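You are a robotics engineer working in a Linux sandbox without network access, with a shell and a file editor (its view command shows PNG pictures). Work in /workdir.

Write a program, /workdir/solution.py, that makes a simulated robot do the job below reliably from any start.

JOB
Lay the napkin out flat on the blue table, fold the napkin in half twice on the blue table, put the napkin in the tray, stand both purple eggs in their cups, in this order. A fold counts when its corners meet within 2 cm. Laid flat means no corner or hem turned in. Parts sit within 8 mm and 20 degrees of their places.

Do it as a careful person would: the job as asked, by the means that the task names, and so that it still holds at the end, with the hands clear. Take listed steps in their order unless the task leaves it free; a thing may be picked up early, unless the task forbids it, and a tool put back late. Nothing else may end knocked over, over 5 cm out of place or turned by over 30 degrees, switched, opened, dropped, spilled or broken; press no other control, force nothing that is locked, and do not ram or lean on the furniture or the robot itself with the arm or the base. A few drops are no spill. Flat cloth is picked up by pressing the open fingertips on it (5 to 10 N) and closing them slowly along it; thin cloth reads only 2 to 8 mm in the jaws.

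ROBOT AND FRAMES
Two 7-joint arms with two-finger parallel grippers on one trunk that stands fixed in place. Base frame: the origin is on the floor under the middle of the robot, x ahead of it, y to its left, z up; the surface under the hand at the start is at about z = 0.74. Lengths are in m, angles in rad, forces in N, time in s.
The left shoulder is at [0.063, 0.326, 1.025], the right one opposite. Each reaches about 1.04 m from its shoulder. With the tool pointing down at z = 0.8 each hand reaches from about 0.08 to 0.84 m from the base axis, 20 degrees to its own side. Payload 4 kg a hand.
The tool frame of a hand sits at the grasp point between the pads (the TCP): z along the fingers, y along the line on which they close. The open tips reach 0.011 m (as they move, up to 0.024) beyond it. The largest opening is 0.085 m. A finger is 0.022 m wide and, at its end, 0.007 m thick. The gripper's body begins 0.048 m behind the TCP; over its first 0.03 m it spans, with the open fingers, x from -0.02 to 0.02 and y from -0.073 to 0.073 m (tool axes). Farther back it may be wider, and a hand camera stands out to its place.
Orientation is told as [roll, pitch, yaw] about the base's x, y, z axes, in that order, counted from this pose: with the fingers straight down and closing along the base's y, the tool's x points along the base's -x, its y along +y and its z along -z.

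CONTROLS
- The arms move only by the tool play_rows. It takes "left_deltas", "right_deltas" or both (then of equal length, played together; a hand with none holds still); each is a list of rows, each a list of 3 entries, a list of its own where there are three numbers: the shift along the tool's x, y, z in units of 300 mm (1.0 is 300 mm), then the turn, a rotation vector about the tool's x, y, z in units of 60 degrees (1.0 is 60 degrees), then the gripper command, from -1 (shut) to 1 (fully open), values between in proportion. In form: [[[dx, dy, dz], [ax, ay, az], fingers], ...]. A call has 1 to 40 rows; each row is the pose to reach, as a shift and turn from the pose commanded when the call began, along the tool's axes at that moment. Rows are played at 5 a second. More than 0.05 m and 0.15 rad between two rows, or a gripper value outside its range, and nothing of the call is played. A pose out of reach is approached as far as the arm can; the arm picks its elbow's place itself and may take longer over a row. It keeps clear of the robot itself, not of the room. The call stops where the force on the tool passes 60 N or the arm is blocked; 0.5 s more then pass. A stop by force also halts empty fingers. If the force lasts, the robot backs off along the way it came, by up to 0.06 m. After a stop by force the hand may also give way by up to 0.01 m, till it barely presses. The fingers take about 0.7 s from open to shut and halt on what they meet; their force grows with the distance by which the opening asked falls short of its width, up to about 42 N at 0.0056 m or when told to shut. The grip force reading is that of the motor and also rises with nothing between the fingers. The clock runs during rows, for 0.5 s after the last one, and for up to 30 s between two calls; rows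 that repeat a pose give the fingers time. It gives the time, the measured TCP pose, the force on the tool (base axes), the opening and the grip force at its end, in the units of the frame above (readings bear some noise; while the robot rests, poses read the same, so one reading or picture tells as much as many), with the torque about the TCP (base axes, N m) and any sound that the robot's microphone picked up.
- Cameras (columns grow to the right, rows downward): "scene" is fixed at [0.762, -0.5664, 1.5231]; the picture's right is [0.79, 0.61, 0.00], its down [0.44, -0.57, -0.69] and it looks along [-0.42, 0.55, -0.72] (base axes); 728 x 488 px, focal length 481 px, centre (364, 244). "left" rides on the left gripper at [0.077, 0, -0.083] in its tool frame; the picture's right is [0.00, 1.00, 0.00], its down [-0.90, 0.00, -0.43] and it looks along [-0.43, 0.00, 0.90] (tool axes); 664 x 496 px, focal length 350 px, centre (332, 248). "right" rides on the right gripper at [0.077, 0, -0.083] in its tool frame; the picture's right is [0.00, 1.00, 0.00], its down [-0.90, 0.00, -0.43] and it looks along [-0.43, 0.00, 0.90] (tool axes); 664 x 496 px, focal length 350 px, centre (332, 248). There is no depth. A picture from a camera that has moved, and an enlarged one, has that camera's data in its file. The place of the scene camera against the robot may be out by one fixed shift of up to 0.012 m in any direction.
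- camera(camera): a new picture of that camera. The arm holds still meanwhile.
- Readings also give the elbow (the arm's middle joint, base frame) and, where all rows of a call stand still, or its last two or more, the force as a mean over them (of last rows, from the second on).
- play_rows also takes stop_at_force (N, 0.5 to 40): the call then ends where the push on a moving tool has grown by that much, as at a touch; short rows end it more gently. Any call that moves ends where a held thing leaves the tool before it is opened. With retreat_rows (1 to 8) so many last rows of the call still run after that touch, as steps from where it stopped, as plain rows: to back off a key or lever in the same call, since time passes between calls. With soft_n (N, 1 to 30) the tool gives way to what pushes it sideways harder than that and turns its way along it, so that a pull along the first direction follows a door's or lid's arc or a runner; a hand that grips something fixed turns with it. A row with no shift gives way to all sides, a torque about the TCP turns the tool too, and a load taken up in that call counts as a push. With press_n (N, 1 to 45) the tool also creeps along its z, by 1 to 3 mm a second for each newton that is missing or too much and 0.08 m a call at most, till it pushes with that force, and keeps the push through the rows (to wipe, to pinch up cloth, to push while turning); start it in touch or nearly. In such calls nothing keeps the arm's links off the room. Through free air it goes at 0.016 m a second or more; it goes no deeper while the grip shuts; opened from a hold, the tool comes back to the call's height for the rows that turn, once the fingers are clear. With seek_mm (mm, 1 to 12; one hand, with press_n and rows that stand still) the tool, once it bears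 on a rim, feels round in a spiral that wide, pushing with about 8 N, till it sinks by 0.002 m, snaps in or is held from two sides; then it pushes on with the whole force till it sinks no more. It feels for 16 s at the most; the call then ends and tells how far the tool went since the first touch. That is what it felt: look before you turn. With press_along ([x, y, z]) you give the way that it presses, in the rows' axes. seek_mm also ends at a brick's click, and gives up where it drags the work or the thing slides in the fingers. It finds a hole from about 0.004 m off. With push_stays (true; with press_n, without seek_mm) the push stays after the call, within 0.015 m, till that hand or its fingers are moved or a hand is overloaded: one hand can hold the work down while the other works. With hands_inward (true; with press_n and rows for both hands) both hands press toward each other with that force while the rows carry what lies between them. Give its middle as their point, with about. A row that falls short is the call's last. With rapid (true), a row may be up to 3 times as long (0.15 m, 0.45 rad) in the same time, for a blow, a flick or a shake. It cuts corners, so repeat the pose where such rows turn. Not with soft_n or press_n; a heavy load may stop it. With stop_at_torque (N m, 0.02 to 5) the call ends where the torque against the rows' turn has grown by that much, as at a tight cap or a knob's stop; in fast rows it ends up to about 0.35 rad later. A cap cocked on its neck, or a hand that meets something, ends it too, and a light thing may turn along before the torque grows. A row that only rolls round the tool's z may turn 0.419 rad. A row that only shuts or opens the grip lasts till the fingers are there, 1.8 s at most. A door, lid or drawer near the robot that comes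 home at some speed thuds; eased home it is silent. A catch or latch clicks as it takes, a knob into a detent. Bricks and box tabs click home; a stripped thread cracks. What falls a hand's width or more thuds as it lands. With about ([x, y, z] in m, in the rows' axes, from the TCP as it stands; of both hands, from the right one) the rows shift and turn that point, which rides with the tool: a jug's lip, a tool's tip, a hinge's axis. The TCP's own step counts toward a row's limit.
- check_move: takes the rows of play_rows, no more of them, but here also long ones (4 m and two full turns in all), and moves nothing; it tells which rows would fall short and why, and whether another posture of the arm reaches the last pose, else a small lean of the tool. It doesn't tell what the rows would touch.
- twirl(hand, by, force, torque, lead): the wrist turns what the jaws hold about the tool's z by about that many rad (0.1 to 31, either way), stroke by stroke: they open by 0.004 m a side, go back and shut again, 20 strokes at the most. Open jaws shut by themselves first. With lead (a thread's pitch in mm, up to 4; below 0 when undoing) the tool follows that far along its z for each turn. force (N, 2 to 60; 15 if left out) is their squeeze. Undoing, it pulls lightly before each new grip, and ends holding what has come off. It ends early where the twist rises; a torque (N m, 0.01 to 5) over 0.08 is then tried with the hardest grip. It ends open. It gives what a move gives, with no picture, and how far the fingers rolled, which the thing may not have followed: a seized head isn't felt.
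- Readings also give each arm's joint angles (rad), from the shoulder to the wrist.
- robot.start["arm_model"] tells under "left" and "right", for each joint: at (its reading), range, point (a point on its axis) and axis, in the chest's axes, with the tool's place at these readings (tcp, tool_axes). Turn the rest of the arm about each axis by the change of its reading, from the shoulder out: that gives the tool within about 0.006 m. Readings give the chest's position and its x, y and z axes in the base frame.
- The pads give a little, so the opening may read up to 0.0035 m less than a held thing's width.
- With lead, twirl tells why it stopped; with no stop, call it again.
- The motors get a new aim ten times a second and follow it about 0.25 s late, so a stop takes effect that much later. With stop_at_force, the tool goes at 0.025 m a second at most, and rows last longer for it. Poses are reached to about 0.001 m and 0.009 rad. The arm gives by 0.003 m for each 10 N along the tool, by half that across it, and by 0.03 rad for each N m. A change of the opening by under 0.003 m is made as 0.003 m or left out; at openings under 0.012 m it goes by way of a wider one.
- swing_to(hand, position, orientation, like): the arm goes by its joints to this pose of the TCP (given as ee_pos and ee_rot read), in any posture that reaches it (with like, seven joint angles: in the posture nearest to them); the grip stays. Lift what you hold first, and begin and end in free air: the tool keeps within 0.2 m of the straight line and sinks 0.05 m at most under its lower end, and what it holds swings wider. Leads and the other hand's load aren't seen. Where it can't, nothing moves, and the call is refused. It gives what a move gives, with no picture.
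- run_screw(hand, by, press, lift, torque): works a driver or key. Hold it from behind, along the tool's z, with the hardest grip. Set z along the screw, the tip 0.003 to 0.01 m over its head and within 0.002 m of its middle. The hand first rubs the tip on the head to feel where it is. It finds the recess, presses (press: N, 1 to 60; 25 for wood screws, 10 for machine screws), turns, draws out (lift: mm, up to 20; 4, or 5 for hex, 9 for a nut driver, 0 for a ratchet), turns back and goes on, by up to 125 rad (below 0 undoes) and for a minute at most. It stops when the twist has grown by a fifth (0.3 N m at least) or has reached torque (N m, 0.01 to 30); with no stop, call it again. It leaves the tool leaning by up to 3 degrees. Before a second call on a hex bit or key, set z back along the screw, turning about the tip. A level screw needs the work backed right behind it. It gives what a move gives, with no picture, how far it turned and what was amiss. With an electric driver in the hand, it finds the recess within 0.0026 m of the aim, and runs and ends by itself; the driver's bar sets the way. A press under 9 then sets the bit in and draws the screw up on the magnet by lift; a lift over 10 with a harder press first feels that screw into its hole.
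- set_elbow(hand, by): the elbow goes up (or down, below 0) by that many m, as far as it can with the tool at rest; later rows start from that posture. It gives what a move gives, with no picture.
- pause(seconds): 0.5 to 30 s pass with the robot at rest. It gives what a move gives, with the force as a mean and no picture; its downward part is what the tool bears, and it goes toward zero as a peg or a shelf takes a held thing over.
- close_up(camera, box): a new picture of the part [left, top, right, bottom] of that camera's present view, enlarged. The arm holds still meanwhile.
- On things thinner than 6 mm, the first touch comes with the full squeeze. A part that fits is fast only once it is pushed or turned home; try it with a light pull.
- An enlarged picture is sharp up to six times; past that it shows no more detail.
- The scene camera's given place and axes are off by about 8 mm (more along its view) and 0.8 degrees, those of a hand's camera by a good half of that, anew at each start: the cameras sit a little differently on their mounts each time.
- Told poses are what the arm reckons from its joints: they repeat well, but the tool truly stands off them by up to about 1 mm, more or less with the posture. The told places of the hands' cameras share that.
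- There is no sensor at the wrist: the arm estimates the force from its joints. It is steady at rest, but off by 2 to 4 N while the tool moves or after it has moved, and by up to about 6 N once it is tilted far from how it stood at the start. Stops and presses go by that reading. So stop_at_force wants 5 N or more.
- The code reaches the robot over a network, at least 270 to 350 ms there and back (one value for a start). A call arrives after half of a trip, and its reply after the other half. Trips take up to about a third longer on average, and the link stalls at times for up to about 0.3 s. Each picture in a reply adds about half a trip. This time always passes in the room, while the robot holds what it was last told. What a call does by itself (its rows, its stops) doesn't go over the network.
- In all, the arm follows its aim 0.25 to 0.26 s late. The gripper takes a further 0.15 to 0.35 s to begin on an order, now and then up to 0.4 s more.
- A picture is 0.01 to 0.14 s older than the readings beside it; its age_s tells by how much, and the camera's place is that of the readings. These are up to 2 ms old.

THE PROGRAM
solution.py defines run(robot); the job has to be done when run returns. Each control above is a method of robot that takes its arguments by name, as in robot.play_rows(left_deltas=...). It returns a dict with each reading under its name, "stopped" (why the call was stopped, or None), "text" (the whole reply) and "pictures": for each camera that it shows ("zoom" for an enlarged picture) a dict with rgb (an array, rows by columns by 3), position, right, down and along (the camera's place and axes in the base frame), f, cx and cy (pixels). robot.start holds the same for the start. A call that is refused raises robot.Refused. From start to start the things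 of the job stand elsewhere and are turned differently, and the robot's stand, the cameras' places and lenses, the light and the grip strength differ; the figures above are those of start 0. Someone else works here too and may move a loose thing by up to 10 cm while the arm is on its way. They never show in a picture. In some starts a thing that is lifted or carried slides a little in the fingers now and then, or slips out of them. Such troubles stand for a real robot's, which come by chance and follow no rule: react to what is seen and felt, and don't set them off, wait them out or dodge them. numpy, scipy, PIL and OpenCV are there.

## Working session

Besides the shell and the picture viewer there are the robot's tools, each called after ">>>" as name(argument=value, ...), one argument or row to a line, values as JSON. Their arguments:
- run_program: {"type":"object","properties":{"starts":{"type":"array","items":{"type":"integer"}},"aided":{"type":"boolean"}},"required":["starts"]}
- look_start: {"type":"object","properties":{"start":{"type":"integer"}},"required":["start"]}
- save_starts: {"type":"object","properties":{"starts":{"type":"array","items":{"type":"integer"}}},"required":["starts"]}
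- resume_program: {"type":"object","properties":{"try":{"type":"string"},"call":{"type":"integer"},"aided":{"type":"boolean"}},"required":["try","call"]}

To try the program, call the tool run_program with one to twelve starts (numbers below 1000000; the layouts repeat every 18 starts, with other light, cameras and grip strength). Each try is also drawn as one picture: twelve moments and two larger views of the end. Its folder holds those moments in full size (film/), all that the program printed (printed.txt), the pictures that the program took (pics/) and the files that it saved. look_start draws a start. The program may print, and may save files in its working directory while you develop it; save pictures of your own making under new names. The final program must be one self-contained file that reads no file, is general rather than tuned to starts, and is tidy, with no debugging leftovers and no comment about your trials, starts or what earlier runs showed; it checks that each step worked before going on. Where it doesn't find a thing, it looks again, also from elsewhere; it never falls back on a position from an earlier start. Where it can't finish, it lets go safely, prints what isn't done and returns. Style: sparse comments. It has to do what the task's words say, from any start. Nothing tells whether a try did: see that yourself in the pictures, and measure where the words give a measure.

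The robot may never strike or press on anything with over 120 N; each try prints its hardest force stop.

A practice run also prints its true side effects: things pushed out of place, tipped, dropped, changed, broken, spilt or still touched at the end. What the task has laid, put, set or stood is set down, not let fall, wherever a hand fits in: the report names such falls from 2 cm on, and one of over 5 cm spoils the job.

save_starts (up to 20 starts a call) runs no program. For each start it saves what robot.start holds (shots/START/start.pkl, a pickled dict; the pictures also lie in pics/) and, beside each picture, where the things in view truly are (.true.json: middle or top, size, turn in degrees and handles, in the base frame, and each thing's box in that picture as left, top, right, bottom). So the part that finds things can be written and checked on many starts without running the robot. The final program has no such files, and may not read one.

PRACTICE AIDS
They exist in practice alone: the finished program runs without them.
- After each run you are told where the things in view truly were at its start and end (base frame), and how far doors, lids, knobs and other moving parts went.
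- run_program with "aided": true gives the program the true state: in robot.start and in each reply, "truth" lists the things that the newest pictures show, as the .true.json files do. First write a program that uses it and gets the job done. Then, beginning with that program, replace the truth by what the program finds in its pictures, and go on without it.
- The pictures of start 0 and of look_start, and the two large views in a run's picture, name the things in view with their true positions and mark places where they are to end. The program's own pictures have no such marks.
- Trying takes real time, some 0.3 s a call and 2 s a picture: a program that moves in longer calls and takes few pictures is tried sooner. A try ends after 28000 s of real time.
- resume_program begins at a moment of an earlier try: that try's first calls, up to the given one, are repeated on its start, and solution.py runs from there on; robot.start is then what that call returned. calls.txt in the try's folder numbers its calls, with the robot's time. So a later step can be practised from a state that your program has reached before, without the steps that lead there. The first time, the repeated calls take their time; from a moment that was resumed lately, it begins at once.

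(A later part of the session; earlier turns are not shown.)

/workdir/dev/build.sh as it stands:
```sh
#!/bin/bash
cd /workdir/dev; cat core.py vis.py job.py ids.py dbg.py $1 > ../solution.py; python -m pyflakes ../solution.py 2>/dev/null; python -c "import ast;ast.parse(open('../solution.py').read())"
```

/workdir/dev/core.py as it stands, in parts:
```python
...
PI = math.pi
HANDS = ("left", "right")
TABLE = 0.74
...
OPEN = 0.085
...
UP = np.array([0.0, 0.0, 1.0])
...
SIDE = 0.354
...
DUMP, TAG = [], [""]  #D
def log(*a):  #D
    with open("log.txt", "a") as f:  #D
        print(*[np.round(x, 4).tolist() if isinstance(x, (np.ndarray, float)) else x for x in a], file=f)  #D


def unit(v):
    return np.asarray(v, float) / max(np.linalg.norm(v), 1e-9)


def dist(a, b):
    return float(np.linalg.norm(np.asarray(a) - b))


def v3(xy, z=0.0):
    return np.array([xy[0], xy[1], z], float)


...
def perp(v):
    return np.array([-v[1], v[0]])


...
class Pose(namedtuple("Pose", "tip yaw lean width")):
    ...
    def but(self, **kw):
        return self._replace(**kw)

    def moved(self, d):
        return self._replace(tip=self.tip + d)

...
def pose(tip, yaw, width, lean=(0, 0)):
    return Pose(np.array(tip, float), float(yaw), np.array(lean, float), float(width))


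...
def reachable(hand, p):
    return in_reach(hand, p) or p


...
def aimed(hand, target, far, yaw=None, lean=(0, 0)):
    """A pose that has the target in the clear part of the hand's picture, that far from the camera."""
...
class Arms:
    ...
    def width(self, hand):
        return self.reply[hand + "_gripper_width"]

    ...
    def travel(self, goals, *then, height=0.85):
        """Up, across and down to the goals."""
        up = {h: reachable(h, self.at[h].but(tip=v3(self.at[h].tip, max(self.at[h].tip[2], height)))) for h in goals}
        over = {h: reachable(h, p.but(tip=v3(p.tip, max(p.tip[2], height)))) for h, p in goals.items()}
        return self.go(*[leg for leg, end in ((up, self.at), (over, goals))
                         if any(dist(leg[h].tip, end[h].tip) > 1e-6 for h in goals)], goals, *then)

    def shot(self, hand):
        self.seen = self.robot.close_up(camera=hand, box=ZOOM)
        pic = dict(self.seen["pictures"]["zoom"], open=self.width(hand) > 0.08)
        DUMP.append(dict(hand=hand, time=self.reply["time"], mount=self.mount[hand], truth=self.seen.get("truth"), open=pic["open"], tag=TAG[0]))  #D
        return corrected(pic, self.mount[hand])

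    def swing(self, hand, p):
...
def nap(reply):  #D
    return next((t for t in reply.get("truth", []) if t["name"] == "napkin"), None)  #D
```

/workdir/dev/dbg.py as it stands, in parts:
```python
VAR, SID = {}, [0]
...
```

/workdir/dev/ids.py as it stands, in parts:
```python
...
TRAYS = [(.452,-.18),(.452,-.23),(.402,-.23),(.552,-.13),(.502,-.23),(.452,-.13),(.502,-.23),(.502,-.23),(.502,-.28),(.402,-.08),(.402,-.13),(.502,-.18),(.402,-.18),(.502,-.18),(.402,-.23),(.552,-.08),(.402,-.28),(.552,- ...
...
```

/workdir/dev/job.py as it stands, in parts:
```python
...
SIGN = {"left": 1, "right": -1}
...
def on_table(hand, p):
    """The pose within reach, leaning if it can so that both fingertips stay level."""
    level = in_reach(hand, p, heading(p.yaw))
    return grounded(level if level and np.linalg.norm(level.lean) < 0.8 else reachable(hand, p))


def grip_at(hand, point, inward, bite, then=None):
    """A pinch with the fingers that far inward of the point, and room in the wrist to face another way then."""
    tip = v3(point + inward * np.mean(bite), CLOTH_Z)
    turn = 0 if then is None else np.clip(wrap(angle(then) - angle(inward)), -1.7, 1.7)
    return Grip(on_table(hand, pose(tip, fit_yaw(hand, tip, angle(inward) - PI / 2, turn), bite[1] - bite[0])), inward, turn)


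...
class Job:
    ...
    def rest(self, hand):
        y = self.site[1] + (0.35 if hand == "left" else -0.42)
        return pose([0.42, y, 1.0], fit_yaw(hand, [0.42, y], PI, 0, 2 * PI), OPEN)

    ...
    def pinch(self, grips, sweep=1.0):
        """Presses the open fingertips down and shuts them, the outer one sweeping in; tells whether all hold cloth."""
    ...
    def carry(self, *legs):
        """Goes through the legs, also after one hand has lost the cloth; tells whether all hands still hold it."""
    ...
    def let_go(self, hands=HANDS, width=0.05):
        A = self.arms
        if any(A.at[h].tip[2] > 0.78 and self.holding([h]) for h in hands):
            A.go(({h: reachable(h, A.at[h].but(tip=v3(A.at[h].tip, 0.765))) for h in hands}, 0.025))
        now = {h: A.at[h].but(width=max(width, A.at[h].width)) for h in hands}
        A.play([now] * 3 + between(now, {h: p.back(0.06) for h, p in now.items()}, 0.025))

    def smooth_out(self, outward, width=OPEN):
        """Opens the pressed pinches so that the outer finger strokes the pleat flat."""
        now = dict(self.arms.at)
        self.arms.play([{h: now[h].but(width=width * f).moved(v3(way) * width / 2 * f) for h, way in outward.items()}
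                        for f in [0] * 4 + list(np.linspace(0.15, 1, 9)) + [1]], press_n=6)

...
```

```bash
cd /workdir/runs; python ../dev/dv.py 8 0.56 190 "high(d)" 021_start1 021_start2 021_start5 021_start10 021_start4
```

```text
(no output)
```

View /workdir/w/m.png

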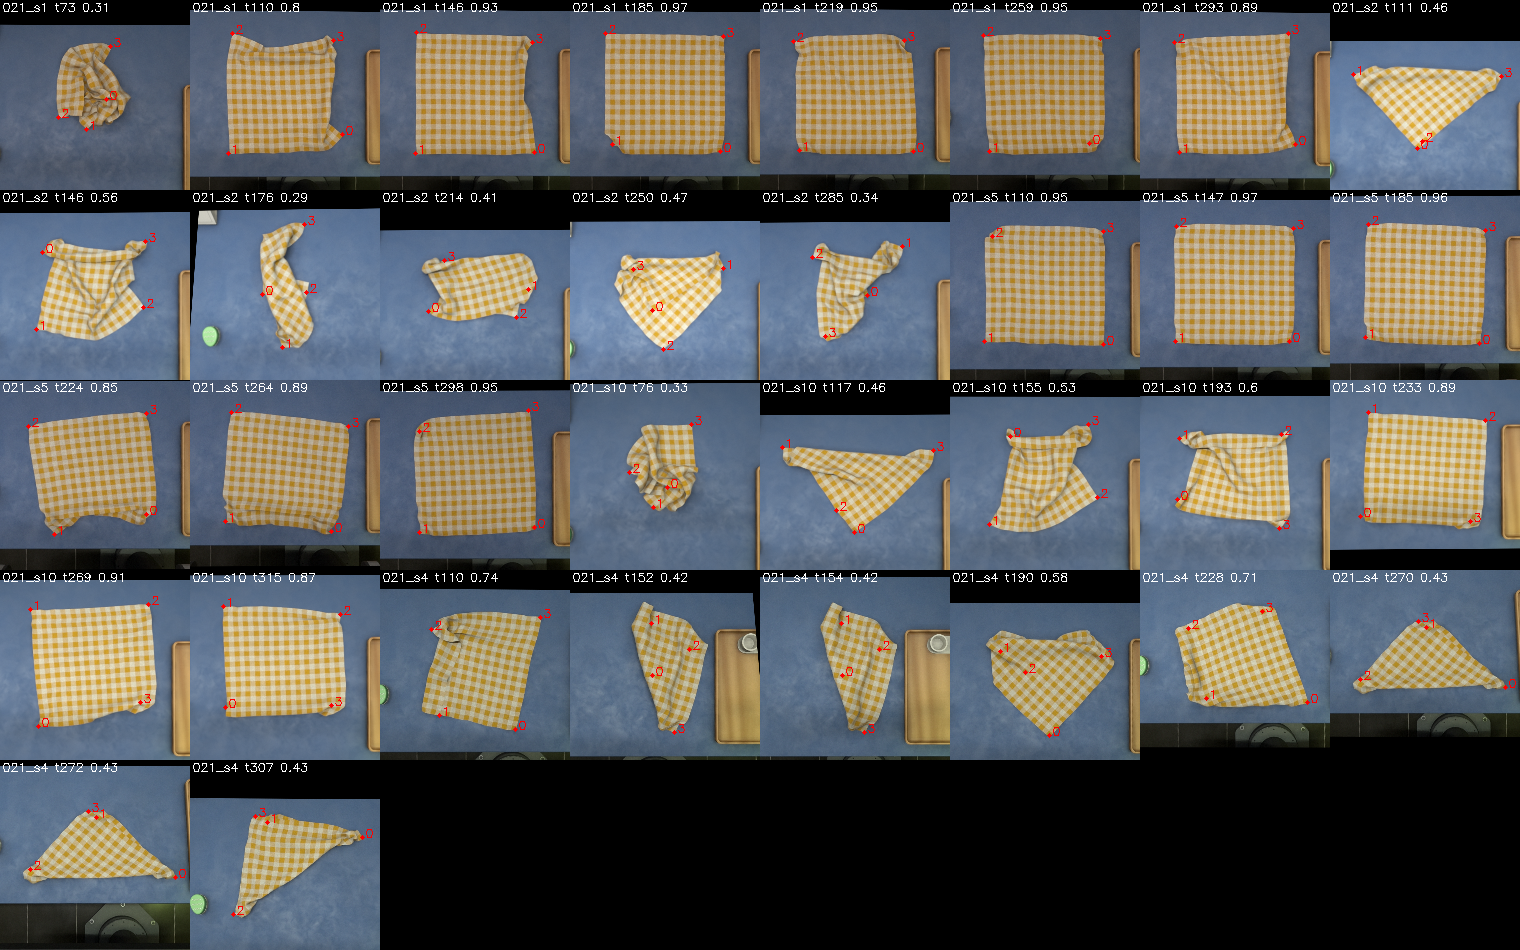

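```bash
cd /workdir/dev; cat > e16.py <<'EOF'


def main(robot):
    J = Job(robot); A = J.arms
    sid = SID[0]
    tray = TRAYS[sid]
    J.tray, J.tray_way, J.edge = np.array(tray[:2]), np.array([1.0, 0]), tray[0] - 0.195
    J.site = np.array([max(J.edge + 0.04, 0.31) + SIDE / 2, tray[1] + 0.37])
    A.swing("right", pose([0.45, -0.28, 1.02], PI, OPEN))
    A.swing("left", pose([0.45, 0.26, 1.02], PI, OPEN))
    T = nap(robot.start); c = np.array(T["own_corners"])[:, :2]
    ks, way = (2, 3), 1
    kinds = [(0.018, -0.006, 0.037), (0.035, -0.006, 0.037), (0.053, -0.006, 0.037), (0.071, -0.006, 0.037), (0.035, 0.016, 0.055), (0.053, 0.016, 0.055)]
    for cyc in range(3):
        inset, outer, inner = kinds[sid % 6]
        grips, fin = {}, {}
        for i, (h, k) in enumerate(zip(HANDS, ks)):
            e = unit(c[ks[1 - i]] - c[k]); cen = np.array(T["centre"][:2]); d = perp(e) * np.sign(perp(e) @ (cen - c[k]))
            if cyc:
                inward, fin[h], base = d, np.array([-way, 0.0]), c[k] + inset * e
                half, deep = SIDE / 2 - inset, inner
            else:
                inward, fin[h], base = unit(cen - c[k]), unit([-way, -SIGN[h]]), c[k]
                outer, inner = 0.007, 0.052
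                half, deep = SIDE / 2 - inner * 0.707 - 0.003, inner * 0.707
            g = grip_at(h, base, inward, (outer, inner), fin[h])
            grips[h] = g._replace(pose=g.pose.but(lean=g.pose.lean - inward * (0.04 if outer < 0 else 0)))
        ok = J.pinch(grips)
        if ok:
            end = J.site[0] + way * (SIDE / 2 - deep)

            def at(back, z):
                row = {h: pose([end - way * back, J.site[1] + SIGN[h] * (half - 0.002), z], g.pose.yaw + g.turn, 0) for h, g in grips.items()}
                return {h: on_table(h, p) if z < 0.8 else reachable(h, p) for h, p in row.items()}

            top = at(0.39, 1.12)
            held = J.carry(({h: reachable(h, A.at[h].moved(0.06 * UP)) for h in HANDS}, 0.02), (at(0.25, 1.13), 0.04),
                           (top, 0.02), (top, 1, 4), (at(0.37, 1.07), 0.025), (at(0.27, 1.035), 0.025), (at(0.025, 0.765), 0.025), (at(0, TABLE + 0.004), 0.012))
            log("  laid", A.reply["time"], way, held, [A.width(h) for h in HANDS])
            if held:
                J.smooth_out({h: -fin[h] for h in HANDS})
        J.let_go()
        TAG[0] = f"{kinds[sid % 6][:2] if cyc else 'E'}" + ("" if ok else " FAIL")
        A.travel({"left": aimed("left", v3(J.site, TABLE), 0.66, lean=(-0.3, 0)), "right": J.rest("right")})
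        A.shot("left"); T = nap(A.seen); c3 = np.array(T["own_corners"]); c = c3[:, :2]
        log("overview", A.reply["time"], TAG[0], ks, T["lies_open"], "top", T["top_z"], "z", np.round((c3[:, 2] - TABLE) * 1000).astype(int), [round(dist(c[i], c[(i + 1) % 4]) * 1000) for i in range(4)])
        if ok and T["lies_open"] > 0.6:
            way = -way
            ks = (1, 0) if ks == (2, 3) else (2, 3)
EOF
./build.sh e16.py
```

```text
(no output)
```

>>> run_program(
  starts=[0,1,2,3,4,5,6,7,14,9,16,17],
  aided=true,
)

```text
start 0: the program ran to its end; ended at 109 s after 26 calls; force stops 0; side effects: none; picture: runs/029_start0/film.png
truly, at the start (base frame, m): napkin middle [0.569, 0.157, 0.756], its own corners [[0.532, 0.149, 0.741], [0.465, 0.186, 0.754], [0.565, 0.277, 0.741], [0.7, 0.075, 0.741]], 31% lying open; blue table top [0.597, 0.298, 0.74], turned 90.0 degrees; breakfast tray top [0.452, -0.18, 0.745], turned -90.0 degrees; purple egg middle [0.382, -0.395, 0.775], turned 90.0 degrees; purple egg middle [0.45, -0.395, 0.775], turned 90.0 degrees; tray middle [0.452, -0.18, 0.75], turned -90.0 degrees; double egg cup middle [0.575, -0.18, 0.76], turned 90.0 degrees; drying stand middle [0.416, -0.395, 0.747], turned 180.0 degrees; green iced cake middle [0.417, 0.5, 0.752], turned -175.0 degrees
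truly, at the end (base frame, m): napkin middle [0.424, 0.329, 0.75], its own corners [[0.364, 0.234, 0.741], [0.413, 0.368, 0.741], [0.646, 0.358, 0.741], [0.354, 0.323, 0.752]], 34% lying open; blue table top [0.597, 0.298, 0.74], turned 90.0 degrees; breakfast tray top [0.452, -0.18, 0.745], turned -90.0 degrees; purple egg middle [0.382, -0.395, 0.775], turned 90.0 degrees; purple egg middle [0.45, -0.395, 0.775], turned 90.0 degrees; tray middle [0.452, -0.18, 0.75], turned -90.0 degrees; double egg cup middle [0.575, -0.18, 0.76], turned 90.0 degrees; drying stand middle [0.416, -0.395, 0.747], turned 180.0 degrees
truly, parts that move: pink cake box right side turns from 90 (shut) to 0 (open) degrees: 0 at the start, 0 to 0 on the way, 0 at the end; pink cake box right back ear turns from 90 (shut) to 0 (open) degrees: 0 at the start, 0 to 0 on the way, 0 at the end; pink cake box right lid wing turns from 90 (shut) to 0 (open) degrees: 0 at the start, 0 to 0 on the way, 0 at the end; pink cake box right front ear turns from 90 (shut) to 0 (open) degrees: -0 at the start, -0 to -0 on the way, -0 at the end; pink cake box lid turns from 90 (shut) to 0 (open) degrees: -0 at the start, -0 to -0 on the way, -0 at the end; pink cake box lid flap turns from 90 (shut) to 0 (open) degrees: 0 at the start, 0 to 0 on the way, 0 at the end; pink cake box back wall turns from 90 (shut) to 0 (open) degrees: -0 at the start, -0 to -0 on the way, -0 at the end; pink cake box front wall turns from 90 (shut) to 0 (open) degrees: -0 at the start, -0 to -0 on the way, -0 at the end

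start 1: the program ran to its end; ended at 66 s after 18 calls; force stops 0; side effects: none; picture: runs/029_start1/film.png
truly, at the start (base frame, m): napkin middle [0.592, 0.152, 0.757], its own corners [[0.576, 0.114, 0.741], [0.488, 0.175, 0.751], [0.522, 0.257, 0.741], [0.732, 0.102, 0.741]], 31% lying open; blue table top [0.597, 0.248, 0.74], turned 90.0 degrees; breakfast tray top [0.452, -0.23, 0.745], turned -90.0 degrees; purple egg middle [0.346, -0.41, 0.761], turned 173.0 degrees; purple egg middle [0.666, -0.392, 0.761], turned 59.0 degrees; tray middle [0.452, -0.23, 0.75], turned -90.0 degrees; double egg cup middle [0.575, -0.23, 0.76], turned 90.0 degrees; drying stand middle [0.487, -0.415, 0.747], turned -180.0 degrees
truly, at the end (base frame, m): napkin middle [0.595, 0.145, 0.756], its own corners [[0.575, 0.112, 0.741], [0.489, 0.16, 0.75], [0.524, 0.225, 0.743], [0.715, 0.106, 0.741]], 29% lying open; blue table top [0.597, 0.248, 0.74], turned 90.0 degrees; breakfast tray top [0.452, -0.23, 0.745], turned -90.0 degrees; purple egg middle [0.346, -0.41, 0.761], turned 173.0 degrees; purple egg middle [0.666, -0.392, 0.761], turned 59.0 degrees; tray middle [0.452, -0.23, 0.75], turned -90.0 degrees; double egg cup middle [0.575, -0.23, 0.76], turned 90.0 degrees; drying stand middle [0.487, -0.415, 0.747], turned -180.0 degrees
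truly, parts that move: pink cake box right side turns from 90 (shut) to 0 (open) degrees: 0 at the start, 0 to 0 on the way, 0 at the end; pink cake box right back ear turns from 90 (shut) to 0 (open) degrees: 0 at the start, 0 to 0 on the way, 0 at the end; pink cake box right front ear turns from 90 (shut) to 0 (open) degrees: -0 at the start, -0 to -0 on the way, -0 at the end; pink cake box right lid wing turns from 90 (shut) to 0 (open) degrees: 0 at the start, 0 to 0 on the way, 0 at the end; pink cake box back wall turns from 90 (shut) to 0 (open) degrees: -0 at the start, -0 to -0 on the way, -0 at the end; pink cake box lid turns from 90 (shut) to 0 (open) degrees: -0 at the start, -0 to -0 on the way, -0 at the end; pink cake box lid flap turns from 90 (shut) to 0 (open) degrees: 0 at the start, 0 to 0 on the way, 0 at the end

start 2: the program ran to its end; ended at 112 s after 26 calls; force stops 0; side effects: none; picture: runs/029_start2/film.png
truly, at the start (base frame, m): napkin middle [0.42, 0.152, 0.759], its own corners [[0.364, 0.134, 0.741], [0.317, 0.146, 0.758], [0.375, 0.243, 0.741], [0.597, 0.137, 0.741]], 29% lying open; blue table top [0.547, 0.248, 0.74], turned 90.0 degrees; breakfast tray top [0.402, -0.23, 0.745], turned -90.0 degrees; purple egg middle [0.417, -0.407, 0.775], turned 88.0 degrees; purple egg middle [0.484, -0.41, 0.775], turned 88.0 degrees; double egg cup middle [0.525, -0.23, 0.76], turned 90.0 degrees; tray middle [0.402, -0.23, 0.75], turned -90.0 degrees; drying stand middle [0.451, -0.408, 0.747], turned 178.0 degrees; green iced cake middle [0.367, 0.45, 0.752], turned -175.0 degrees
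truly, at the end (base frame, m): napkin middle [0.543, 0.106, 0.742], its own corners [[0.403, -0.101, 0.741], [0.344, 0.233, 0.741], [0.669, 0.309, 0.749], [0.717, -0.023, 0.743]], 90% lying open; blue table top [0.547, 0.248, 0.74], turned 90.0 degrees; breakfast tray top [0.402, -0.23, 0.745], turned -90.0 degrees; purple egg middle [0.417, -0.407, 0.775], turned 88.0 degrees; purple egg middle [0.484, -0.41, 0.775], turned 88.0 degrees; tray middle [0.402, -0.23, 0.75], turned -90.0 degrees; double egg cup middle [0.525, -0.23, 0.76], turned 90.0 degrees; drying stand middle [0.451, -0.408, 0.747], turned 178.0 degrees
truly, parts that move: pink cake box right back ear turns from 90 (shut) to 0 (open) degrees: 0 at the start, 0 to 0 on the way, 0 at the end; pink cake box right side turns from 90 (shut) to 0 (open) degrees: 0 at the start, 0 to 0 on the way, 0 at the end; pink cake box right front ear turns from 90 (shut) to 0 (open) degrees: -0 at the start, -0 to -0 on the way, -0 at the end; pink cake box right lid wing turns from 90 (shut) to 0 (open) degrees: 0 at the start, 0 to 0 on the way, 0 at the end; pink cake box front wall turns from 90 (shut) to 0 (open) degrees: -0 at the start, -0 to -0 on the way, -0 at the end; pink cake box wall top turns from 90 (shut) to 0 (open) degrees: -0 at the start, -0 to -0 on the way, -0 at the end; pink cake box back wall turns from 90 (shut) to 0 (open) degrees: -0 at the start, -0 to -0 on the way, -0 at the end; pink cake box lid turns from 90 (shut) to 0 (open) degrees: -0 at the start, -0 to -0 on the way, -0 at the end

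start 3: the program ran to its end; ended at 113 s after 26 calls; force stops 0; side effects: none; picture: runs/029_start3/film.png
truly, at the start (base frame, m): napkin middle [0.646, 0.212, 0.756], its own corners [[0.609, 0.199, 0.741], [0.552, 0.261, 0.751], [0.631, 0.321, 0.741], [0.769, 0.108, 0.742]], 32% lying open; blue table top [0.697, 0.348, 0.74], turned 90.0 degrees; breakfast tray top [0.552, -0.13, 0.745], turned -90.0 degrees; purple egg middle [0.442, -0.31, 0.761], turned -150.0 degrees; purple egg middle [0.77, -0.296, 0.761], turned 133.0 degrees; tray middle [0.552, -0.13, 0.75], turned -90.0 degrees; green iced cake middle [0.517, 0.55, 0.752], turned -175.0 degrees; drying stand middle [0.587, -0.315, 0.747], turned -180.0 degrees; double egg cup middle [0.675, -0.13, 0.76], turned 90.0 degrees; pink cake box right side middle [0.55, 0.642, 0.741], turned to 0.0 degrees (shut 90.0, open 0.0); pink cake box right front ear middle [0.46, 0.642, 0.741], turned to -0.0 degrees (shut 90.0, open 0.0); pink cake box right back ear middle [0.638, 0.642, 0.741], turned to 0.0 degrees (shut 90.0, open 0.0); pink cake box right lid wing middle [0.724, 0.652, 0.741], turned to 0.0 degrees (shut 90.0, open 0.0)
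truly, at the end (base frame, m): napkin middle [0.613, 0.21, 0.742], its own corners [[0.469, 0.007, 0.741], [0.442, 0.357, 0.741], [0.752, 0.408, 0.741], [0.734, 0.131, 0.741]], 89% lying open; blue table top [0.697, 0.348, 0.74], turned 90.0 degrees; breakfast tray top [0.552, -0.13, 0.745], turned -90.0 degrees; purple egg middle [0.442, -0.31, 0.761], turned -150.0 degrees; purple egg middle [0.77, -0.296, 0.761], turned 133.0 degrees; tray middle [0.552, -0.13, 0.75], turned -90.0 degrees; drying stand middle [0.587, -0.315, 0.747], turned -180.0 degrees; double egg cup middle [0.675, -0.13, 0.76], turned 90.0 degrees
truly, parts that move: pink cake box right side turns from 90 (shut) to 0 (open) degrees: 0 at the start, 0 to 0 on the way, 0 at the end; pink cake box right front ear turns from 90 (shut) to 0 (open) degrees: -0 at the start, -0 to -0 on the way, -0 at the end; pink cake box right back ear turns from 90 (shut) to 0 (open) degrees: 0 at the start, 0 to 0 on the way, 0 at the end; pink cake box right lid wing turns from 90 (shut) to 0 (open) degrees: 0 at the start, 0 to 0 on the way, 0 at the end; pink cake box front wall turns from 90 (shut) to 0 (open) degrees: -0 at the start, -0 to -0 on the way, -0 at the end; pink cake box wall top turns from 90 (shut) to 0 (open) degrees: -0 at the start, -0 to -0 on the way, -0 at the end; pink cake box lid turns from 90 (shut) to 0 (open) degrees: -0 at the start, -0 to -0 on the way, -0 at the end; pink cake box back wall turns from 90 (shut) to 0 (open) degrees: -0 at the start, -0 to -0 on the way, -0 at the end

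start 4: the program ran to its end; ended at 108 s after 27 calls; force stops 0; side effects: none; picture: runs/029_start4/film.png
truly, at the start (base frame, m): napkin middle [0.582, 0.204, 0.757], its own corners [[0.572, 0.151, 0.74], [0.495, 0.159, 0.745], [0.527, 0.286, 0.742], [0.756, 0.202, 0.743]], 34% lying open; blue table top [0.647, 0.248, 0.74], turned 90.0 degrees; breakfast tray top [0.502, -0.23, 0.745], turned -90.0 degrees; purple egg middle [0.715, -0.438, 0.761], turned 69.0 degrees; purple egg middle [0.542, -0.405, 0.775], turned 88.0 degrees; green iced cake middle [0.467, 0.45, 0.752], turned -175.0 degrees; drying stand middle [0.508, -0.404, 0.747], turned 178.0 degrees; pink cake box right side middle [0.5, 0.542, 0.741], turned to 0.0 degrees (shut 90.0, open 0.0)
truly, at the end (base frame, m): napkin middle [0.623, 0.115, 0.744], its own corners [[0.439, -0.011, 0.75], [0.565, 0.258, 0.741], [0.628, 0.216, 0.741], [0.674, -0.056, 0.741]], 66% lying open; blue table top [0.647, 0.248, 0.74], turned 90.0 degrees; breakfast tray top [0.502, -0.23, 0.745], turned -90.0 degrees; purple egg middle [0.715, -0.438, 0.761], turned 69.0 degrees; purple egg middle [0.542, -0.405, 0.775], turned 88.0 degrees; tray middle [0.502, -0.23, 0.75], turned -90.0 degrees; drying stand middle [0.508, -0.404, 0.747], turned 178.0 degrees; double egg cup middle [0.625, -0.23, 0.76], turned 90.0 degrees
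truly, parts that move: pink cake box right side turns from 90 (shut) to 0 (open) degrees: 0 at the start, 0 to 0 on the way, 0 at the end; pink cake box right front ear turns from 90 (shut) to 0 (open) degrees: -0 at the start, -0 to -0 on the way, -0 at the end; pink cake box right back ear turns from 90 (shut) to 0 (open) degrees: 0 at the start, 0 to 0 on the way, 0 at the end; pink cake box right lid wing turns from 90 (shut) to 0 (open) degrees: 0 at the start, 0 to 0 on the way, 0 at the end; pink cake box back wall turns from 90 (shut) to 0 (open) degrees: -0 at the start, -0 to -0 on the way, -0 at the end; pink cake box lid turns from 90 (shut) to 0 (open) degrees: -0 at the start, -0 to -0 on the way, -0 at the end; pink cake box front wall turns from 90 (shut) to 0 (open) degrees: -0 at the start, -0 to -0 on the way, -0 at the end; pink cake box wall top turns from 90 (shut) to 0 (open) degrees: -0 at the start, -0 to -0 on the way, -0 at the end

start 5: the program ran to its end; ended at 109 s after 26 calls; force stops 0; side effects: none; picture: runs/029_start5/film.png
truly, at the start (base frame, m): napkin middle [0.564, 0.33, 0.757], its own corners [[0.537, 0.293, 0.741], [0.465, 0.333, 0.766], [0.503, 0.449, 0.741], [0.707, 0.273, 0.741]], 32% lying open; blue table top [0.597, 0.348, 0.74], turned 90.0 degrees; breakfast tray top [0.452, -0.13, 0.745], turned -90.0 degrees; purple egg middle [0.4, -0.347, 0.761], turned -173.0 degrees; purple egg middle [0.607, -0.322, 0.775], turned 83.0 degrees; tray middle [0.452, -0.13, 0.75], turned -90.0 degrees; double egg cup middle [0.575, -0.13, 0.76], turned 90.0 degrees; drying stand middle [0.573, -0.318, 0.747], turned 173.0 degrees; green iced cake middle [0.417, 0.55, 0.752], turned -175.0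 degrees
truly, at the end (base frame, m): napkin middle [0.521, 0.177, 0.743], its own corners [[0.374, 0.017, 0.741], [0.392, 0.34, 0.741], [0.698, 0.343, 0.741], [0.562, 0.063, 0.743]], 86% lying open; blue table top [0.597, 0.348, 0.74], turned 90.0 degrees; breakfast tray top [0.452, -0.13, 0.745], turned -90.0 degrees; purple egg middle [0.4, -0.347, 0.761], turned -173.0 degrees; purple egg middle [0.607, -0.322, 0.775], turned 83.0 degrees; tray middle [0.452, -0.13, 0.75], turned -90.0 degrees; double egg cup middle [0.575, -0.13, 0.76], turned 90.0 degrees; drying stand middle [0.573, -0.318, 0.747], turned 173.0 degrees
truly, parts that move: pink cake box right back ear turns from 90 (shut) to 0 (open) degrees: 0 at the start, 0 to 0 on the way, 0 at the end; pink cake box right side turns from 90 (shut) to 0 (open) degrees: 0 at the start, 0 to 0 on the way, 0 at the end; pink cake box right lid wing turns from 90 (shut) to 0 (open) degrees: 0 at the start, 0 to 0 on the way, 0 at the end; pink cake box right front ear turns from 90 (shut) to 0 (open) degrees: -0 at the start, -0 to -0 on the way, -0 at the end; pink cake box back wall turns from 90 (shut) to 0 (open) degrees: -0 at the start, -0 to -0 on the way, -0 at the end; pink cake box lid turns from 90 (shut) to 0 (open) degrees: -0 at the start, -0 to -0 on the way, -0 at the end; pink cake box front wall turns from 90 (shut) to 0 (open) degrees: -0 at the start, -0 to -0 on the way, -0 at the end; pink cake box wall top turns from 90 (shut) to 0 (open) degrees: -0 at the start, -0 to -0 on the way, -0 at the end

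start 6: the program ran to its end; ended at 112 s after 26 calls; force stops 0; side effects: none; picture: runs/029_start6/film.png
truly, at the start (base frame, m): napkin middle [0.6, 0.177, 0.758], its own corners [[0.583, 0.143, 0.74], [0.505, 0.174, 0.763], [0.535, 0.305, 0.741], [0.743, 0.147, 0.741]], 31% lying open; blue table top [0.647, 0.248, 0.74], turned 90.0 degrees; breakfast tray top [0.502, -0.23, 0.745], turned -90.0 degrees; purple egg middle [0.56, -0.408, 0.775], turned 86.0 degrees; purple egg middle [0.426, -0.396, 0.761], turned 177.0 degrees; tray middle [0.502, -0.23, 0.75], turned -90.0 degrees; double egg cup middle [0.625, -0.23, 0.76], turned 90.0 degrees; drying stand middle [0.594, -0.41, 0.747], turned 176.0 degrees; green iced cake middle [0.467, 0.45, 0.752], turned -175.0 degrees
truly, at the end (base frame, m): napkin middle [0.524, 0.131, 0.741], its own corners [[0.359, -0.057, 0.741], [0.343, 0.297, 0.742], [0.691, 0.311, 0.754], [0.683, -0.027, 0.741]], 96% lying open; blue table top [0.647, 0.248, 0.74], turned 90.0 degrees; breakfast tray top [0.502, -0.23, 0.745], turned -90.0 degrees; purple egg middle [0.56, -0.408, 0.775], turned 86.0 degrees; purple egg middle [0.426, -0.396, 0.761], turned 177.0 degrees; tray middle [0.502, -0.23, 0.75], turned -90.0 degrees; double egg cup middle [0.625, -0.23, 0.76], turned 90.0 degrees; drying stand middle [0.594, -0.41, 0.747], turned 176.0 degrees
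truly, parts that move: pink cake box right front ear turns from 90 (shut) to 0 (open) degrees: -0 at the start, -0 to -0 on the way, -0 at the end; pink cake box right side turns from 90 (shut) to 0 (open) degrees: 0 at the start, 0 to 0 on the way, 0 at the end; pink cake box right back ear turns from 90 (shut) to 0 (open) degrees: 0 at the start, 0 to 0 on the way, 0 at the end; pink cake box right lid wing turns from 90 (shut) to 0 (open) degrees: 0 at the start, 0 to 0 on the way, 0 at the end; pink cake box back wall turns from 90 (shut) to 0 (open) degrees: -0 at the start, -0 to -0 on the way, -0 at the end; pink cake box lid turns from 90 (shut) to 0 (open) degrees: -0 at the start, -0 to -0 on the way, -0 at the end; pink cake box front wall turns from 90 (shut) to 0 (open) degrees: -0 at the start, -0 to -0 on the way, -0 at the end; pink cake box wall top turns from 90 (shut) to 0 (open) degrees: -0 at the start, -0 to -0 on the way, -0 at the end

start 7: the program ran to its end; ended at 119 s after 30 calls; force stops 0; side effects: none; picture: runs/029_start7/film.png
truly, at the start (base frame, m): napkin middle [0.612, 0.094, 0.756], its own corners [[0.587, 0.067, 0.741], [0.505, 0.114, 0.745], [0.572, 0.199, 0.743], [0.76, 0.044, 0.741]], 32% lying open; blue table top [0.647, 0.248, 0.74], turned 90.0 degrees; breakfast tray top [0.502, -0.23, 0.745], turned -90.0 degrees; purple egg middle [0.47, -0.421, 0.761], turned -141.0 degrees; purple egg middle [0.656, -0.428, 0.775], turned 85.0 degrees; tray middle [0.502, -0.23, 0.75], turned -90.0 degrees; double egg cup middle [0.625, -0.23, 0.76], turned 90.0 degrees; drying stand middle [0.622, -0.425, 0.747], turned 175.0 degrees
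truly, at the end (base frame, m): napkin middle [0.516, 0.134, 0.741], its own corners [[0.34, -0.045, 0.741], [0.341, 0.309, 0.742], [0.683, 0.313, 0.743], [0.688, -0.029, 0.741]], 98% lying open; blue table top [0.647, 0.248, 0.74], turned 90.0 degrees; breakfast tray top [0.502, -0.23, 0.745], turned -90.0 degrees; purple egg middle [0.47, -0.421, 0.761], turned -141.0 degrees; purple egg middle [0.656, -0.428, 0.775], turned 85.0 degrees; tray middle [0.502, -0.23, 0.75], turned -90.0 degrees; double egg cup middle [0.625, -0.23, 0.76], turned 90.0 degrees; drying stand middle [0.622, -0.425, 0.747], turned 175.0 degrees
truly, parts that move: pink cake box right front ear turns from 90 (shut) to 0 (open) degrees: -0 at the start, -0 to -0 on the way, -0 at the end; pink cake box right side turns from 90 (shut) to 0 (open) degrees: 0 at the start, 0 to 0 on the way, 0 at the end; pink cake box right back ear turns from 90 (shut) to 0 (open) degrees: 0 at the start, 0 to 0 on the way, 0 at the end; pink cake box right lid wing turns from 90 (shut) to 0 (open) degrees: 0 at the start, 0 to 0 on the way, 0 at the end; pink cake box front wall turns from 90 (shut) to 0 (open) degrees: -0 at the start, -0 to -0 on the way, -0 at the end; pink cake box lid turns from 90 (shut) to 0 (open) degrees: -0 at the start, -0 to -0 on the way, -0 at the end; pink cake box back wall turns from 90 (shut) to 0 (open) degrees: -0 at the start, -0 to -0 on the way, -0 at the end; pink cake box lid flap turns from 90 (shut) to 0 (open) degrees: 0 at the start, 0 to 0 on the way, 0 at the end

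start 14: the program ran to its end; ended at 111 s after 26 calls; force stops 0; side effects: none; picture: runs/029_start14/film.png
truly, at the start (base frame, m): napkin middle [0.544, 0.125, 0.756], its own corners [[0.512, 0.098, 0.747], [0.439, 0.131, 0.744], [0.541, 0.23, 0.741], [0.693, 0.072, 0.741]], 29% lying open; blue table top [0.547, 0.248, 0.74], turned 90.0 degrees; breakfast tray top [0.402, -0.23, 0.745], turned -90.0 degrees; purple egg middle [0.536, -0.415, 0.775], turned 86.0 degrees; purple egg middle [0.398, -0.406, 0.761], turned -51.0 degrees; double egg cup middle [0.525, -0.23, 0.76], turned 90.0 degrees; tray middle [0.402, -0.23, 0.75], turned -90.0 degrees; drying stand middle [0.57, -0.418, 0.747], turned 176.0 degrees; green iced cake middle [0.367, 0.45, 0.752], turned -175.0 degrees
truly, at the end (base frame, m): napkin middle [0.494, 0.141, 0.742], its own corners [[0.382, -0.032, 0.741], [0.315, 0.309, 0.741], [0.658, 0.299, 0.741], [0.672, -0.017, 0.744]], 91% lying open; blue table top [0.547, 0.248, 0.74], turned 90.0 degrees; breakfast tray top [0.402, -0.23, 0.745], turned -90.0 degrees; purple egg middle [0.536, -0.415, 0.775], turned 86.0 degrees; purple egg middle [0.398, -0.406, 0.761], turned -51.0 degrees; tray middle [0.402, -0.23, 0.75], turned -90.0 degrees; double egg cup middle [0.525, -0.23, 0.76], turned 90.0 degrees; drying stand middle [0.57, -0.418, 0.747], turned 176.0 degrees
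truly, parts that move: pink cake box right back ear turns from 90 (shut) to 0 (open) degrees: 0 at the start, 0 to 0 on the way, 0 at the end; pink cake box right side turns from 90 (shut) to 0 (open) degrees: 0 at the start, 0 to 0 on the way, 0 at the end; pink cake box right front ear turns from 90 (shut) to 0 (open) degrees: -0 at the start, -0 to -0 on the way, -0 at the end; pink cake box right lid wing turns from 90 (shut) to 0 (open) degrees: 0 at the start, 0 to 0 on the way, 0 at the end; pink cake box lid flap turns from 90 (shut) to 0 (open) degrees: 0 at the start, 0 to 0 on the way, 0 at the end; pink cake box lid turns from 90 (shut) to 0 (open) degrees: -0 at the start, -0 to -0 on the way, -0 at the end; pink cake box front wall turns from 90 (shut) to 0 (open) degrees: -0 at the start, -0 to -0 on the way, -0 at the end; pink cake box wall top turns from 90 (shut) to 0 (open) degrees: -0 at the start, -0 to -0 on the way, -0 at the end

start 9: the program ran to its end; ended at 105 s after 26 calls; force stops 0; side effects: none; picture: runs/029_start9/film.png
truly, at the start (base frame, m): napkin middle [0.484, 0.236, 0.755], its own corners [[0.448, 0.221, 0.741], [0.393, 0.289, 0.745], [0.506, 0.329, 0.741], [0.594, 0.114, 0.741]], 32% lying open; blue table top [0.547, 0.398, 0.74], turned 90.0 degrees; breakfast tray top [0.402, -0.08, 0.745], turned -90.0 degrees; purple egg middle [0.264, -0.277, 0.761], turned 26.0 degrees; purple egg middle [0.595, -0.292, 0.761], turned 42.0 degrees; double egg cup middle [0.525, -0.08, 0.76], turned 90.0 degrees; tray middle [0.402, -0.08, 0.75], turned -90.0 degrees; drying stand middle [0.437, -0.265, 0.747], turned -180.0 degrees; green iced cake middle [0.367, 0.6, 0.752], turned -175.0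 degrees
truly, at the end (base frame, m): napkin middle [0.498, 0.275, 0.741], its own corners [[0.322, 0.103, 0.744], [0.327, 0.451, 0.741], [0.673, 0.433, 0.742], [0.645, 0.124, 0.741]], 95% lying open; blue table top [0.547, 0.398, 0.74], turned 90.0 degrees; breakfast tray top [0.402, -0.08, 0.745], turned -90.0 degrees; purple egg middle [0.264, -0.277, 0.761], turned 26.0 degrees; purple egg middle [0.595, -0.292, 0.761], turned 42.0 degrees; tray middle [0.402, -0.08, 0.75], turned -90.0 degrees; double egg cup middle [0.525, -0.08, 0.76], turned 90.0 degrees; drying stand middle [0.437, -0.265, 0.747], turned -180.0 degrees
truly, parts that move: pink cake box right back ear turns from 90 (shut) to 0 (open) degrees: 0 at the start, 0 to 0 on the way, 0 at the end; pink cake box right side turns from 90 (shut) to 0 (open) degrees: 0 at the start, 0 to 0 on the way, 0 at the end; pink cake box right lid wing turns from 90 (shut) to 0 (open) degrees: 0 at the start, 0 to 0 on the way, 0 at the end; pink cake box right front ear turns from 90 (shut) to 0 (open) degrees: -0 at the start, -0 to -0 on the way, -0 at the end; pink cake box back wall turns from 90 (shut) to 0 (open) degrees: -0 at the start, -0 to -0 on the way, -0 at the end; pink cake box lid turns from 90 (shut) to 0 (open) degrees: -0 at the start, -0 to -0 on the way, -0 at the end; pink cake box lid flap turns from 90 (shut) to 0 (open) degrees: 0 at the start, 0 to 0 on the way, 0 at the end; pink cake box front wall turns from 90 (shut) to 0 (open) degrees: -0 at the start, -0 to -0 on the way, -0 at the end

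start 16: the program ran to its end; ended at 111 s after 27 calls; force stops 0; side effects: none; picture: runs/029_start16/film.png
truly, at the start (base frame, m): napkin middle [0.508, 0.108, 0.756], its own corners [[0.49, 0.077, 0.74], [0.428, 0.056, 0.745], [0.402, 0.193, 0.741], [0.671, 0.116, 0.742]], 36% lying open; blue table top [0.547, 0.198, 0.74], turned 90.0 degrees; breakfast tray top [0.402, -0.28, 0.745], turned -90.0 degrees; purple egg middle [0.355, -0.54, 0.761], turned -165.0 degrees; purple egg middle [0.527, -0.501, 0.775], turned 89.0 degrees; double egg cup middle [0.525, -0.28, 0.76], turned 90.0 degrees; tray middle [0.402, -0.28, 0.75], turned -90.0 degrees; drying stand middle [0.493, -0.5, 0.747], turned 179.0 degrees; green iced cake middle [0.367, 0.4, 0.752], turned -175.0 degrees
truly, at the end (base frame, m): napkin middle [0.545, 0.14, 0.757], its own corners [[0.535, -0.007, 0.741], [0.541, 0.184, 0.781], [0.607, 0.148, 0.744], [0.553, 0.175, 0.757]], 18% lying open; blue table top [0.547, 0.198, 0.74], turned 90.0 degrees; breakfast tray top [0.402, -0.28, 0.745], turned -90.0 degrees; purple egg middle [0.355, -0.54, 0.761], turned -165.0 degrees; purple egg middle [0.527, -0.501, 0.775], turned 89.0 degrees; tray middle [0.402, -0.28, 0.75], turned -90.0 degrees; double egg cup middle [0.525, -0.28, 0.76], turned 90.0 degrees; drying stand middle [0.493, -0.5, 0.747], turned 179.0 degrees
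truly, parts that move: pink cake box right back ear turns from 90 (shut) to 0 (open) degrees: 0 at the start, 0 to 0 on the way, 0 at the end; pink cake box right side turns from 90 (shut) to 0 (open) degrees: 0 at the start, 0 to 0 on the way, 0 at the end; pink cake box right front ear turns from 90 (shut) to 0 (open) degrees: -0 at the start, -0 to -0 on the way, -0 at the end; pink cake box right lid wing turns from 90 (shut) to 0 (open) degrees: 0 at the start, 0 to 0 on the way, 0 at the end; pink cake box back wall turns from 90 (shut) to 0 (open) degrees: -0 at the start, -0 to -0 on the way, -0 at the end; pink cake box front wall turns from 90 (shut) to 0 (open) degrees: -0 at the start, -0 to -0 on the way, -0 at the end; pink cake box wall top turns from 90 (shut) to 0 (open) degrees: -0 at the start, -0 to -0 on the way, -0 at the end; pink cake box lid flap turns from 90 (shut) to 0 (open) degrees: 0 at the start, 0 to 0 on the way, 0 at the end

start 17: the program ran to its end; ended at 115 s after 26 calls; force stops 0; side effects: none; picture: runs/029_start17/film.png
truly, at the start (base frame, m): napkin middle [0.564, 0.164, 0.757], its own corners [[0.535, 0.14, 0.741], [0.455, 0.169, 0.751], [0.535, 0.283, 0.741], [0.733, 0.122, 0.741]], 34% lying open; blue table top [0.697, 0.248, 0.74], turned 90.0 degrees; breakfast tray top [0.552, -0.23, 0.745], turned -90.0 degrees; purple egg middle [0.463, -0.431, 0.761], turned -137.0 degrees; purple egg middle [0.654, -0.402, 0.775], turned 89.0 degrees; tray middle [0.552, -0.23, 0.75], turned -90.0 degrees; double egg cup middle [0.675, -0.23, 0.76], turned 90.0 degrees; drying stand middle [0.62, -0.402, 0.747], turned 179.0 degrees; green iced cake middle [0.517, 0.45, 0.752], turned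 -175.0 degrees
truly, at the end (base frame, m): napkin middle [0.616, 0.138, 0.741], its own corners [[0.445, -0.043, 0.741], [0.438, 0.304, 0.742], [0.789, 0.309, 0.743], [0.793, -0.024, 0.741]], 95% lying open; blue table top [0.697, 0.248, 0.74], turned 90.0 degrees; breakfast tray top [0.552, -0.23, 0.745], turned -90.0 degrees; purple egg middle [0.463, -0.431, 0.761], turned -137.0 degrees; purple egg middle [0.654, -0.402, 0.775], turned 89.0 degrees; tray middle [0.552, -0.23, 0.75], turned -90.0 degrees; drying stand middle [0.62, -0.402, 0.747], turned 179.0 degrees; double egg cup middle [0.675, -0.23, 0.76], turned 90.0 degrees
truly, parts that move: pink cake box right front ear turns from 90 (shut) to 0 (open) degrees: -0 at the start, -0 to -0 on the way, -0 at the end; pink cake box right side turns from 90 (shut) to 0 (open) degrees: 0 at the start, 0 to 0 on the way, 0 at the end; pink cake box right back ear turns from 90 (shut) to 0 (open) degrees: 0 at the start, 0 to 0 on the way, 0 at the end; pink cake box right lid wing turns from 90 (shut) to 0 (open) degrees: 0 at the start, 0 to 0 on the way, 0 at the end; pink cake box front wall turns from 90 (shut) to 0 (open) degrees: -0 at the start, -0 to -0 on the way, -0 at the end; pink cake box wall top turns from 90 (shut) to 0 (open) degrees: -0 at the start, -0 to -0 on the way, -0 at the end; pink cake box inner wall turns from 90 (shut) to 0 (open) degrees: 0 at the start, 0 to 0 on the way, 0 at the end; pink cake box lid turns from 90 (shut) to 0 (open) degrees: -0 at the start, -0 to -0 on the way, -0 at the end
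```

```bash
cd /workdir/runs; for s in 0 6 1 7 2 14 3 9 4 16 5 17; do echo == $s; grep -E "overview|lost|CRASH|Error" 029_start$s/log.txt | cut -c10-140; done; python ../dev/dv.py 6 0.5 250 "True" 029_start{0,6,1,7,2,14,3,9,4,16,5,17}
```

```text
== 0
47.7 E (2, 3) 0.86 top 0.765 z [1, 1, 1, 1] [354, 299, 285, 311]
78.4 (0.018, -0.006) (1, 0) 0.98 top 0.753 z [1, 2, 1, 0] [352, 337, 321, 326]
.0026, 0.0]
107.9 (0.018, -0.006) (2, 3) 0.34 top 0.774 z [1, 1, 1, 12] [143, 233, 294, 90]
== 6
48.7 E (2, 3) 0.87 top 0.764 z [2, 1, 1, 1] [352, 309, 314, 349]
79.5 (0.018, -0.006) (1, 0) 0.97 top 0.756 z [3, 2, 1, 1] [349, 332, 353, 341]
110.8 (0.018, -0.006) (2, 3) 0.96 top 0.756 z [1, 2, 14, 1] [354, 348, 338, 325]
== 1
40.9 E FAIL (2, 3) 0.29 top 0.791 z [1, 10, 3, 1] [98, 74, 225, 140]
53.8 (0.035, -0.006) FAIL (2, 3) 0.29 top 0.791 z [1, 10, 3, 1] [98, 74, 225, 140]
65.1 (0.035, -0.006) FAIL (2, 3) 0.29 top 0.791 z [1, 10, 3, 1] [98, 74, 225, 140]
== 7
55.4 E (2, 3) 0.9 top 0.763 z [1, 2, 1, 1] [347, 329, 330, 336]
.0021, 0.0016]
87.0 (0.035, -0.006) (1, 0) 0.97 top 0.755 z [3, 1, 1, 1] [340, 338, 354, 341]
118.2 (0.035, -0.006) (2, 3) 0.98 top 0.752 z [1, 2, 3, 1] [354, 342, 342, 348]
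== 2
48.0 E (2, 3) 0.9 top 0.761 z [2, 2, 1, 1] [339, 320, 342, 323]
79.7 (0.053, -0.006) (1, 0) 0.9 top 0.76 z [5, 1, 4, 1] [337, 351, 324, 286]
111.0 (0.053, -0.006) (2, 3) 0.9 top 0.758 z [1, 1, 9, 3] [339, 334, 335, 324]
== 14
48.8 E (2, 3) 0.96 top 0.752 z [12, 1, 1, 2] [346, 342, 343, 341]
79.8 (0.053, -0.006) (1, 0) 0.98 top 0.754 z [7, 1, 1, 3] [347, 347, 341, 350]
110.6 (0.053, -0.006) (2, 3) 0.91 top 0.757 z [1, 1, 1, 4] [348, 343, 316, 290]
== 3
48.5 E (2, 3) 0.89 top 0.765 z [3, 1, 1, 6] [349, 287, 347, 333]
79.9 (0.071, -0.006) (1, 0) 0.95 top 0.755 z [1, 1, 1, 1] [347, 345, 337, 305]
112.7 (0.071, -0.006) (2, 3) 0.89 top 0.756 z [1, 1, 1, 1] [351, 314, 278, 293]
== 9
49.3 E (2, 3) 0.73 top 0.774 z [7, 1, 6, 1] [288, 226, 275, 332]
73.0 (0.071, -0.006) FAIL (1, 0) 0.72 top 0.774 z [4, 1, 6, 1] [287, 226, 276, 319]
103.9 (0.071, -0.006) (1, 0) 0.95 top 0.753 z [4, 1, 2, 1] [348, 346, 310, 324]
== 4
40.4 E FAIL (2, 3) 0.33 top 0.798 z [0, 2, 1, 3] [75, 121, 223, 195]
.0021, 0.0]
75.6 (0.035, 0.016) (2, 3) 0.22 top 0.785 z [1, 1, 4, 4] [121, 105, 199, 166]
107.1 (0.035, 0.016) (2, 3) 0.66 top 0.762 z [10, 1, 1, 1] [297, 76, 276, 239]
== 16
48.3 E (2, 3) 0.88 top 0.767 z [1, 1, 1, 1] [352, 302, 313, 332]
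.0, 0.002]
76.7 (0.035, 0.016) (1, 0) 0.35 top 0.765 z [3, 2, 1, 8] [320, 34, 26, 323]
110.2 (0.035, 0.016) (1, 0) 0.18 top 0.816 z [1, 41, 4, 17] [191, 75, 60, 183]
== 5
47.4 E (2, 3) 0.83 top 0.766 z [1, 1, 8, 1] [351, 313, 296, 340]
76.9 (0.053, 0.016) (1, 0) 0.8 top 0.776 z [1, 1, 1, 1] [323, 314, 307, 240]
108.1 (0.053, 0.016) (2, 3) 0.86 top 0.765 z [1, 1, 1, 3] [324, 306, 311, 194]
== 17
49.2 E (2, 3) 0.88 top 0.767 z [2, 1, 5, 1] [350, 288, 322, 320]
80.6 (0.053, 0.016) (1, 0) 0.88 top 0.76 z [1, 1, 7, 2] [342, 344, 340, 244]
113.8 (0.053, 0.016) (2, 3) 0.95 top 0.754 z [1, 2, 3, 1] [347, 351, 333, 349]
```

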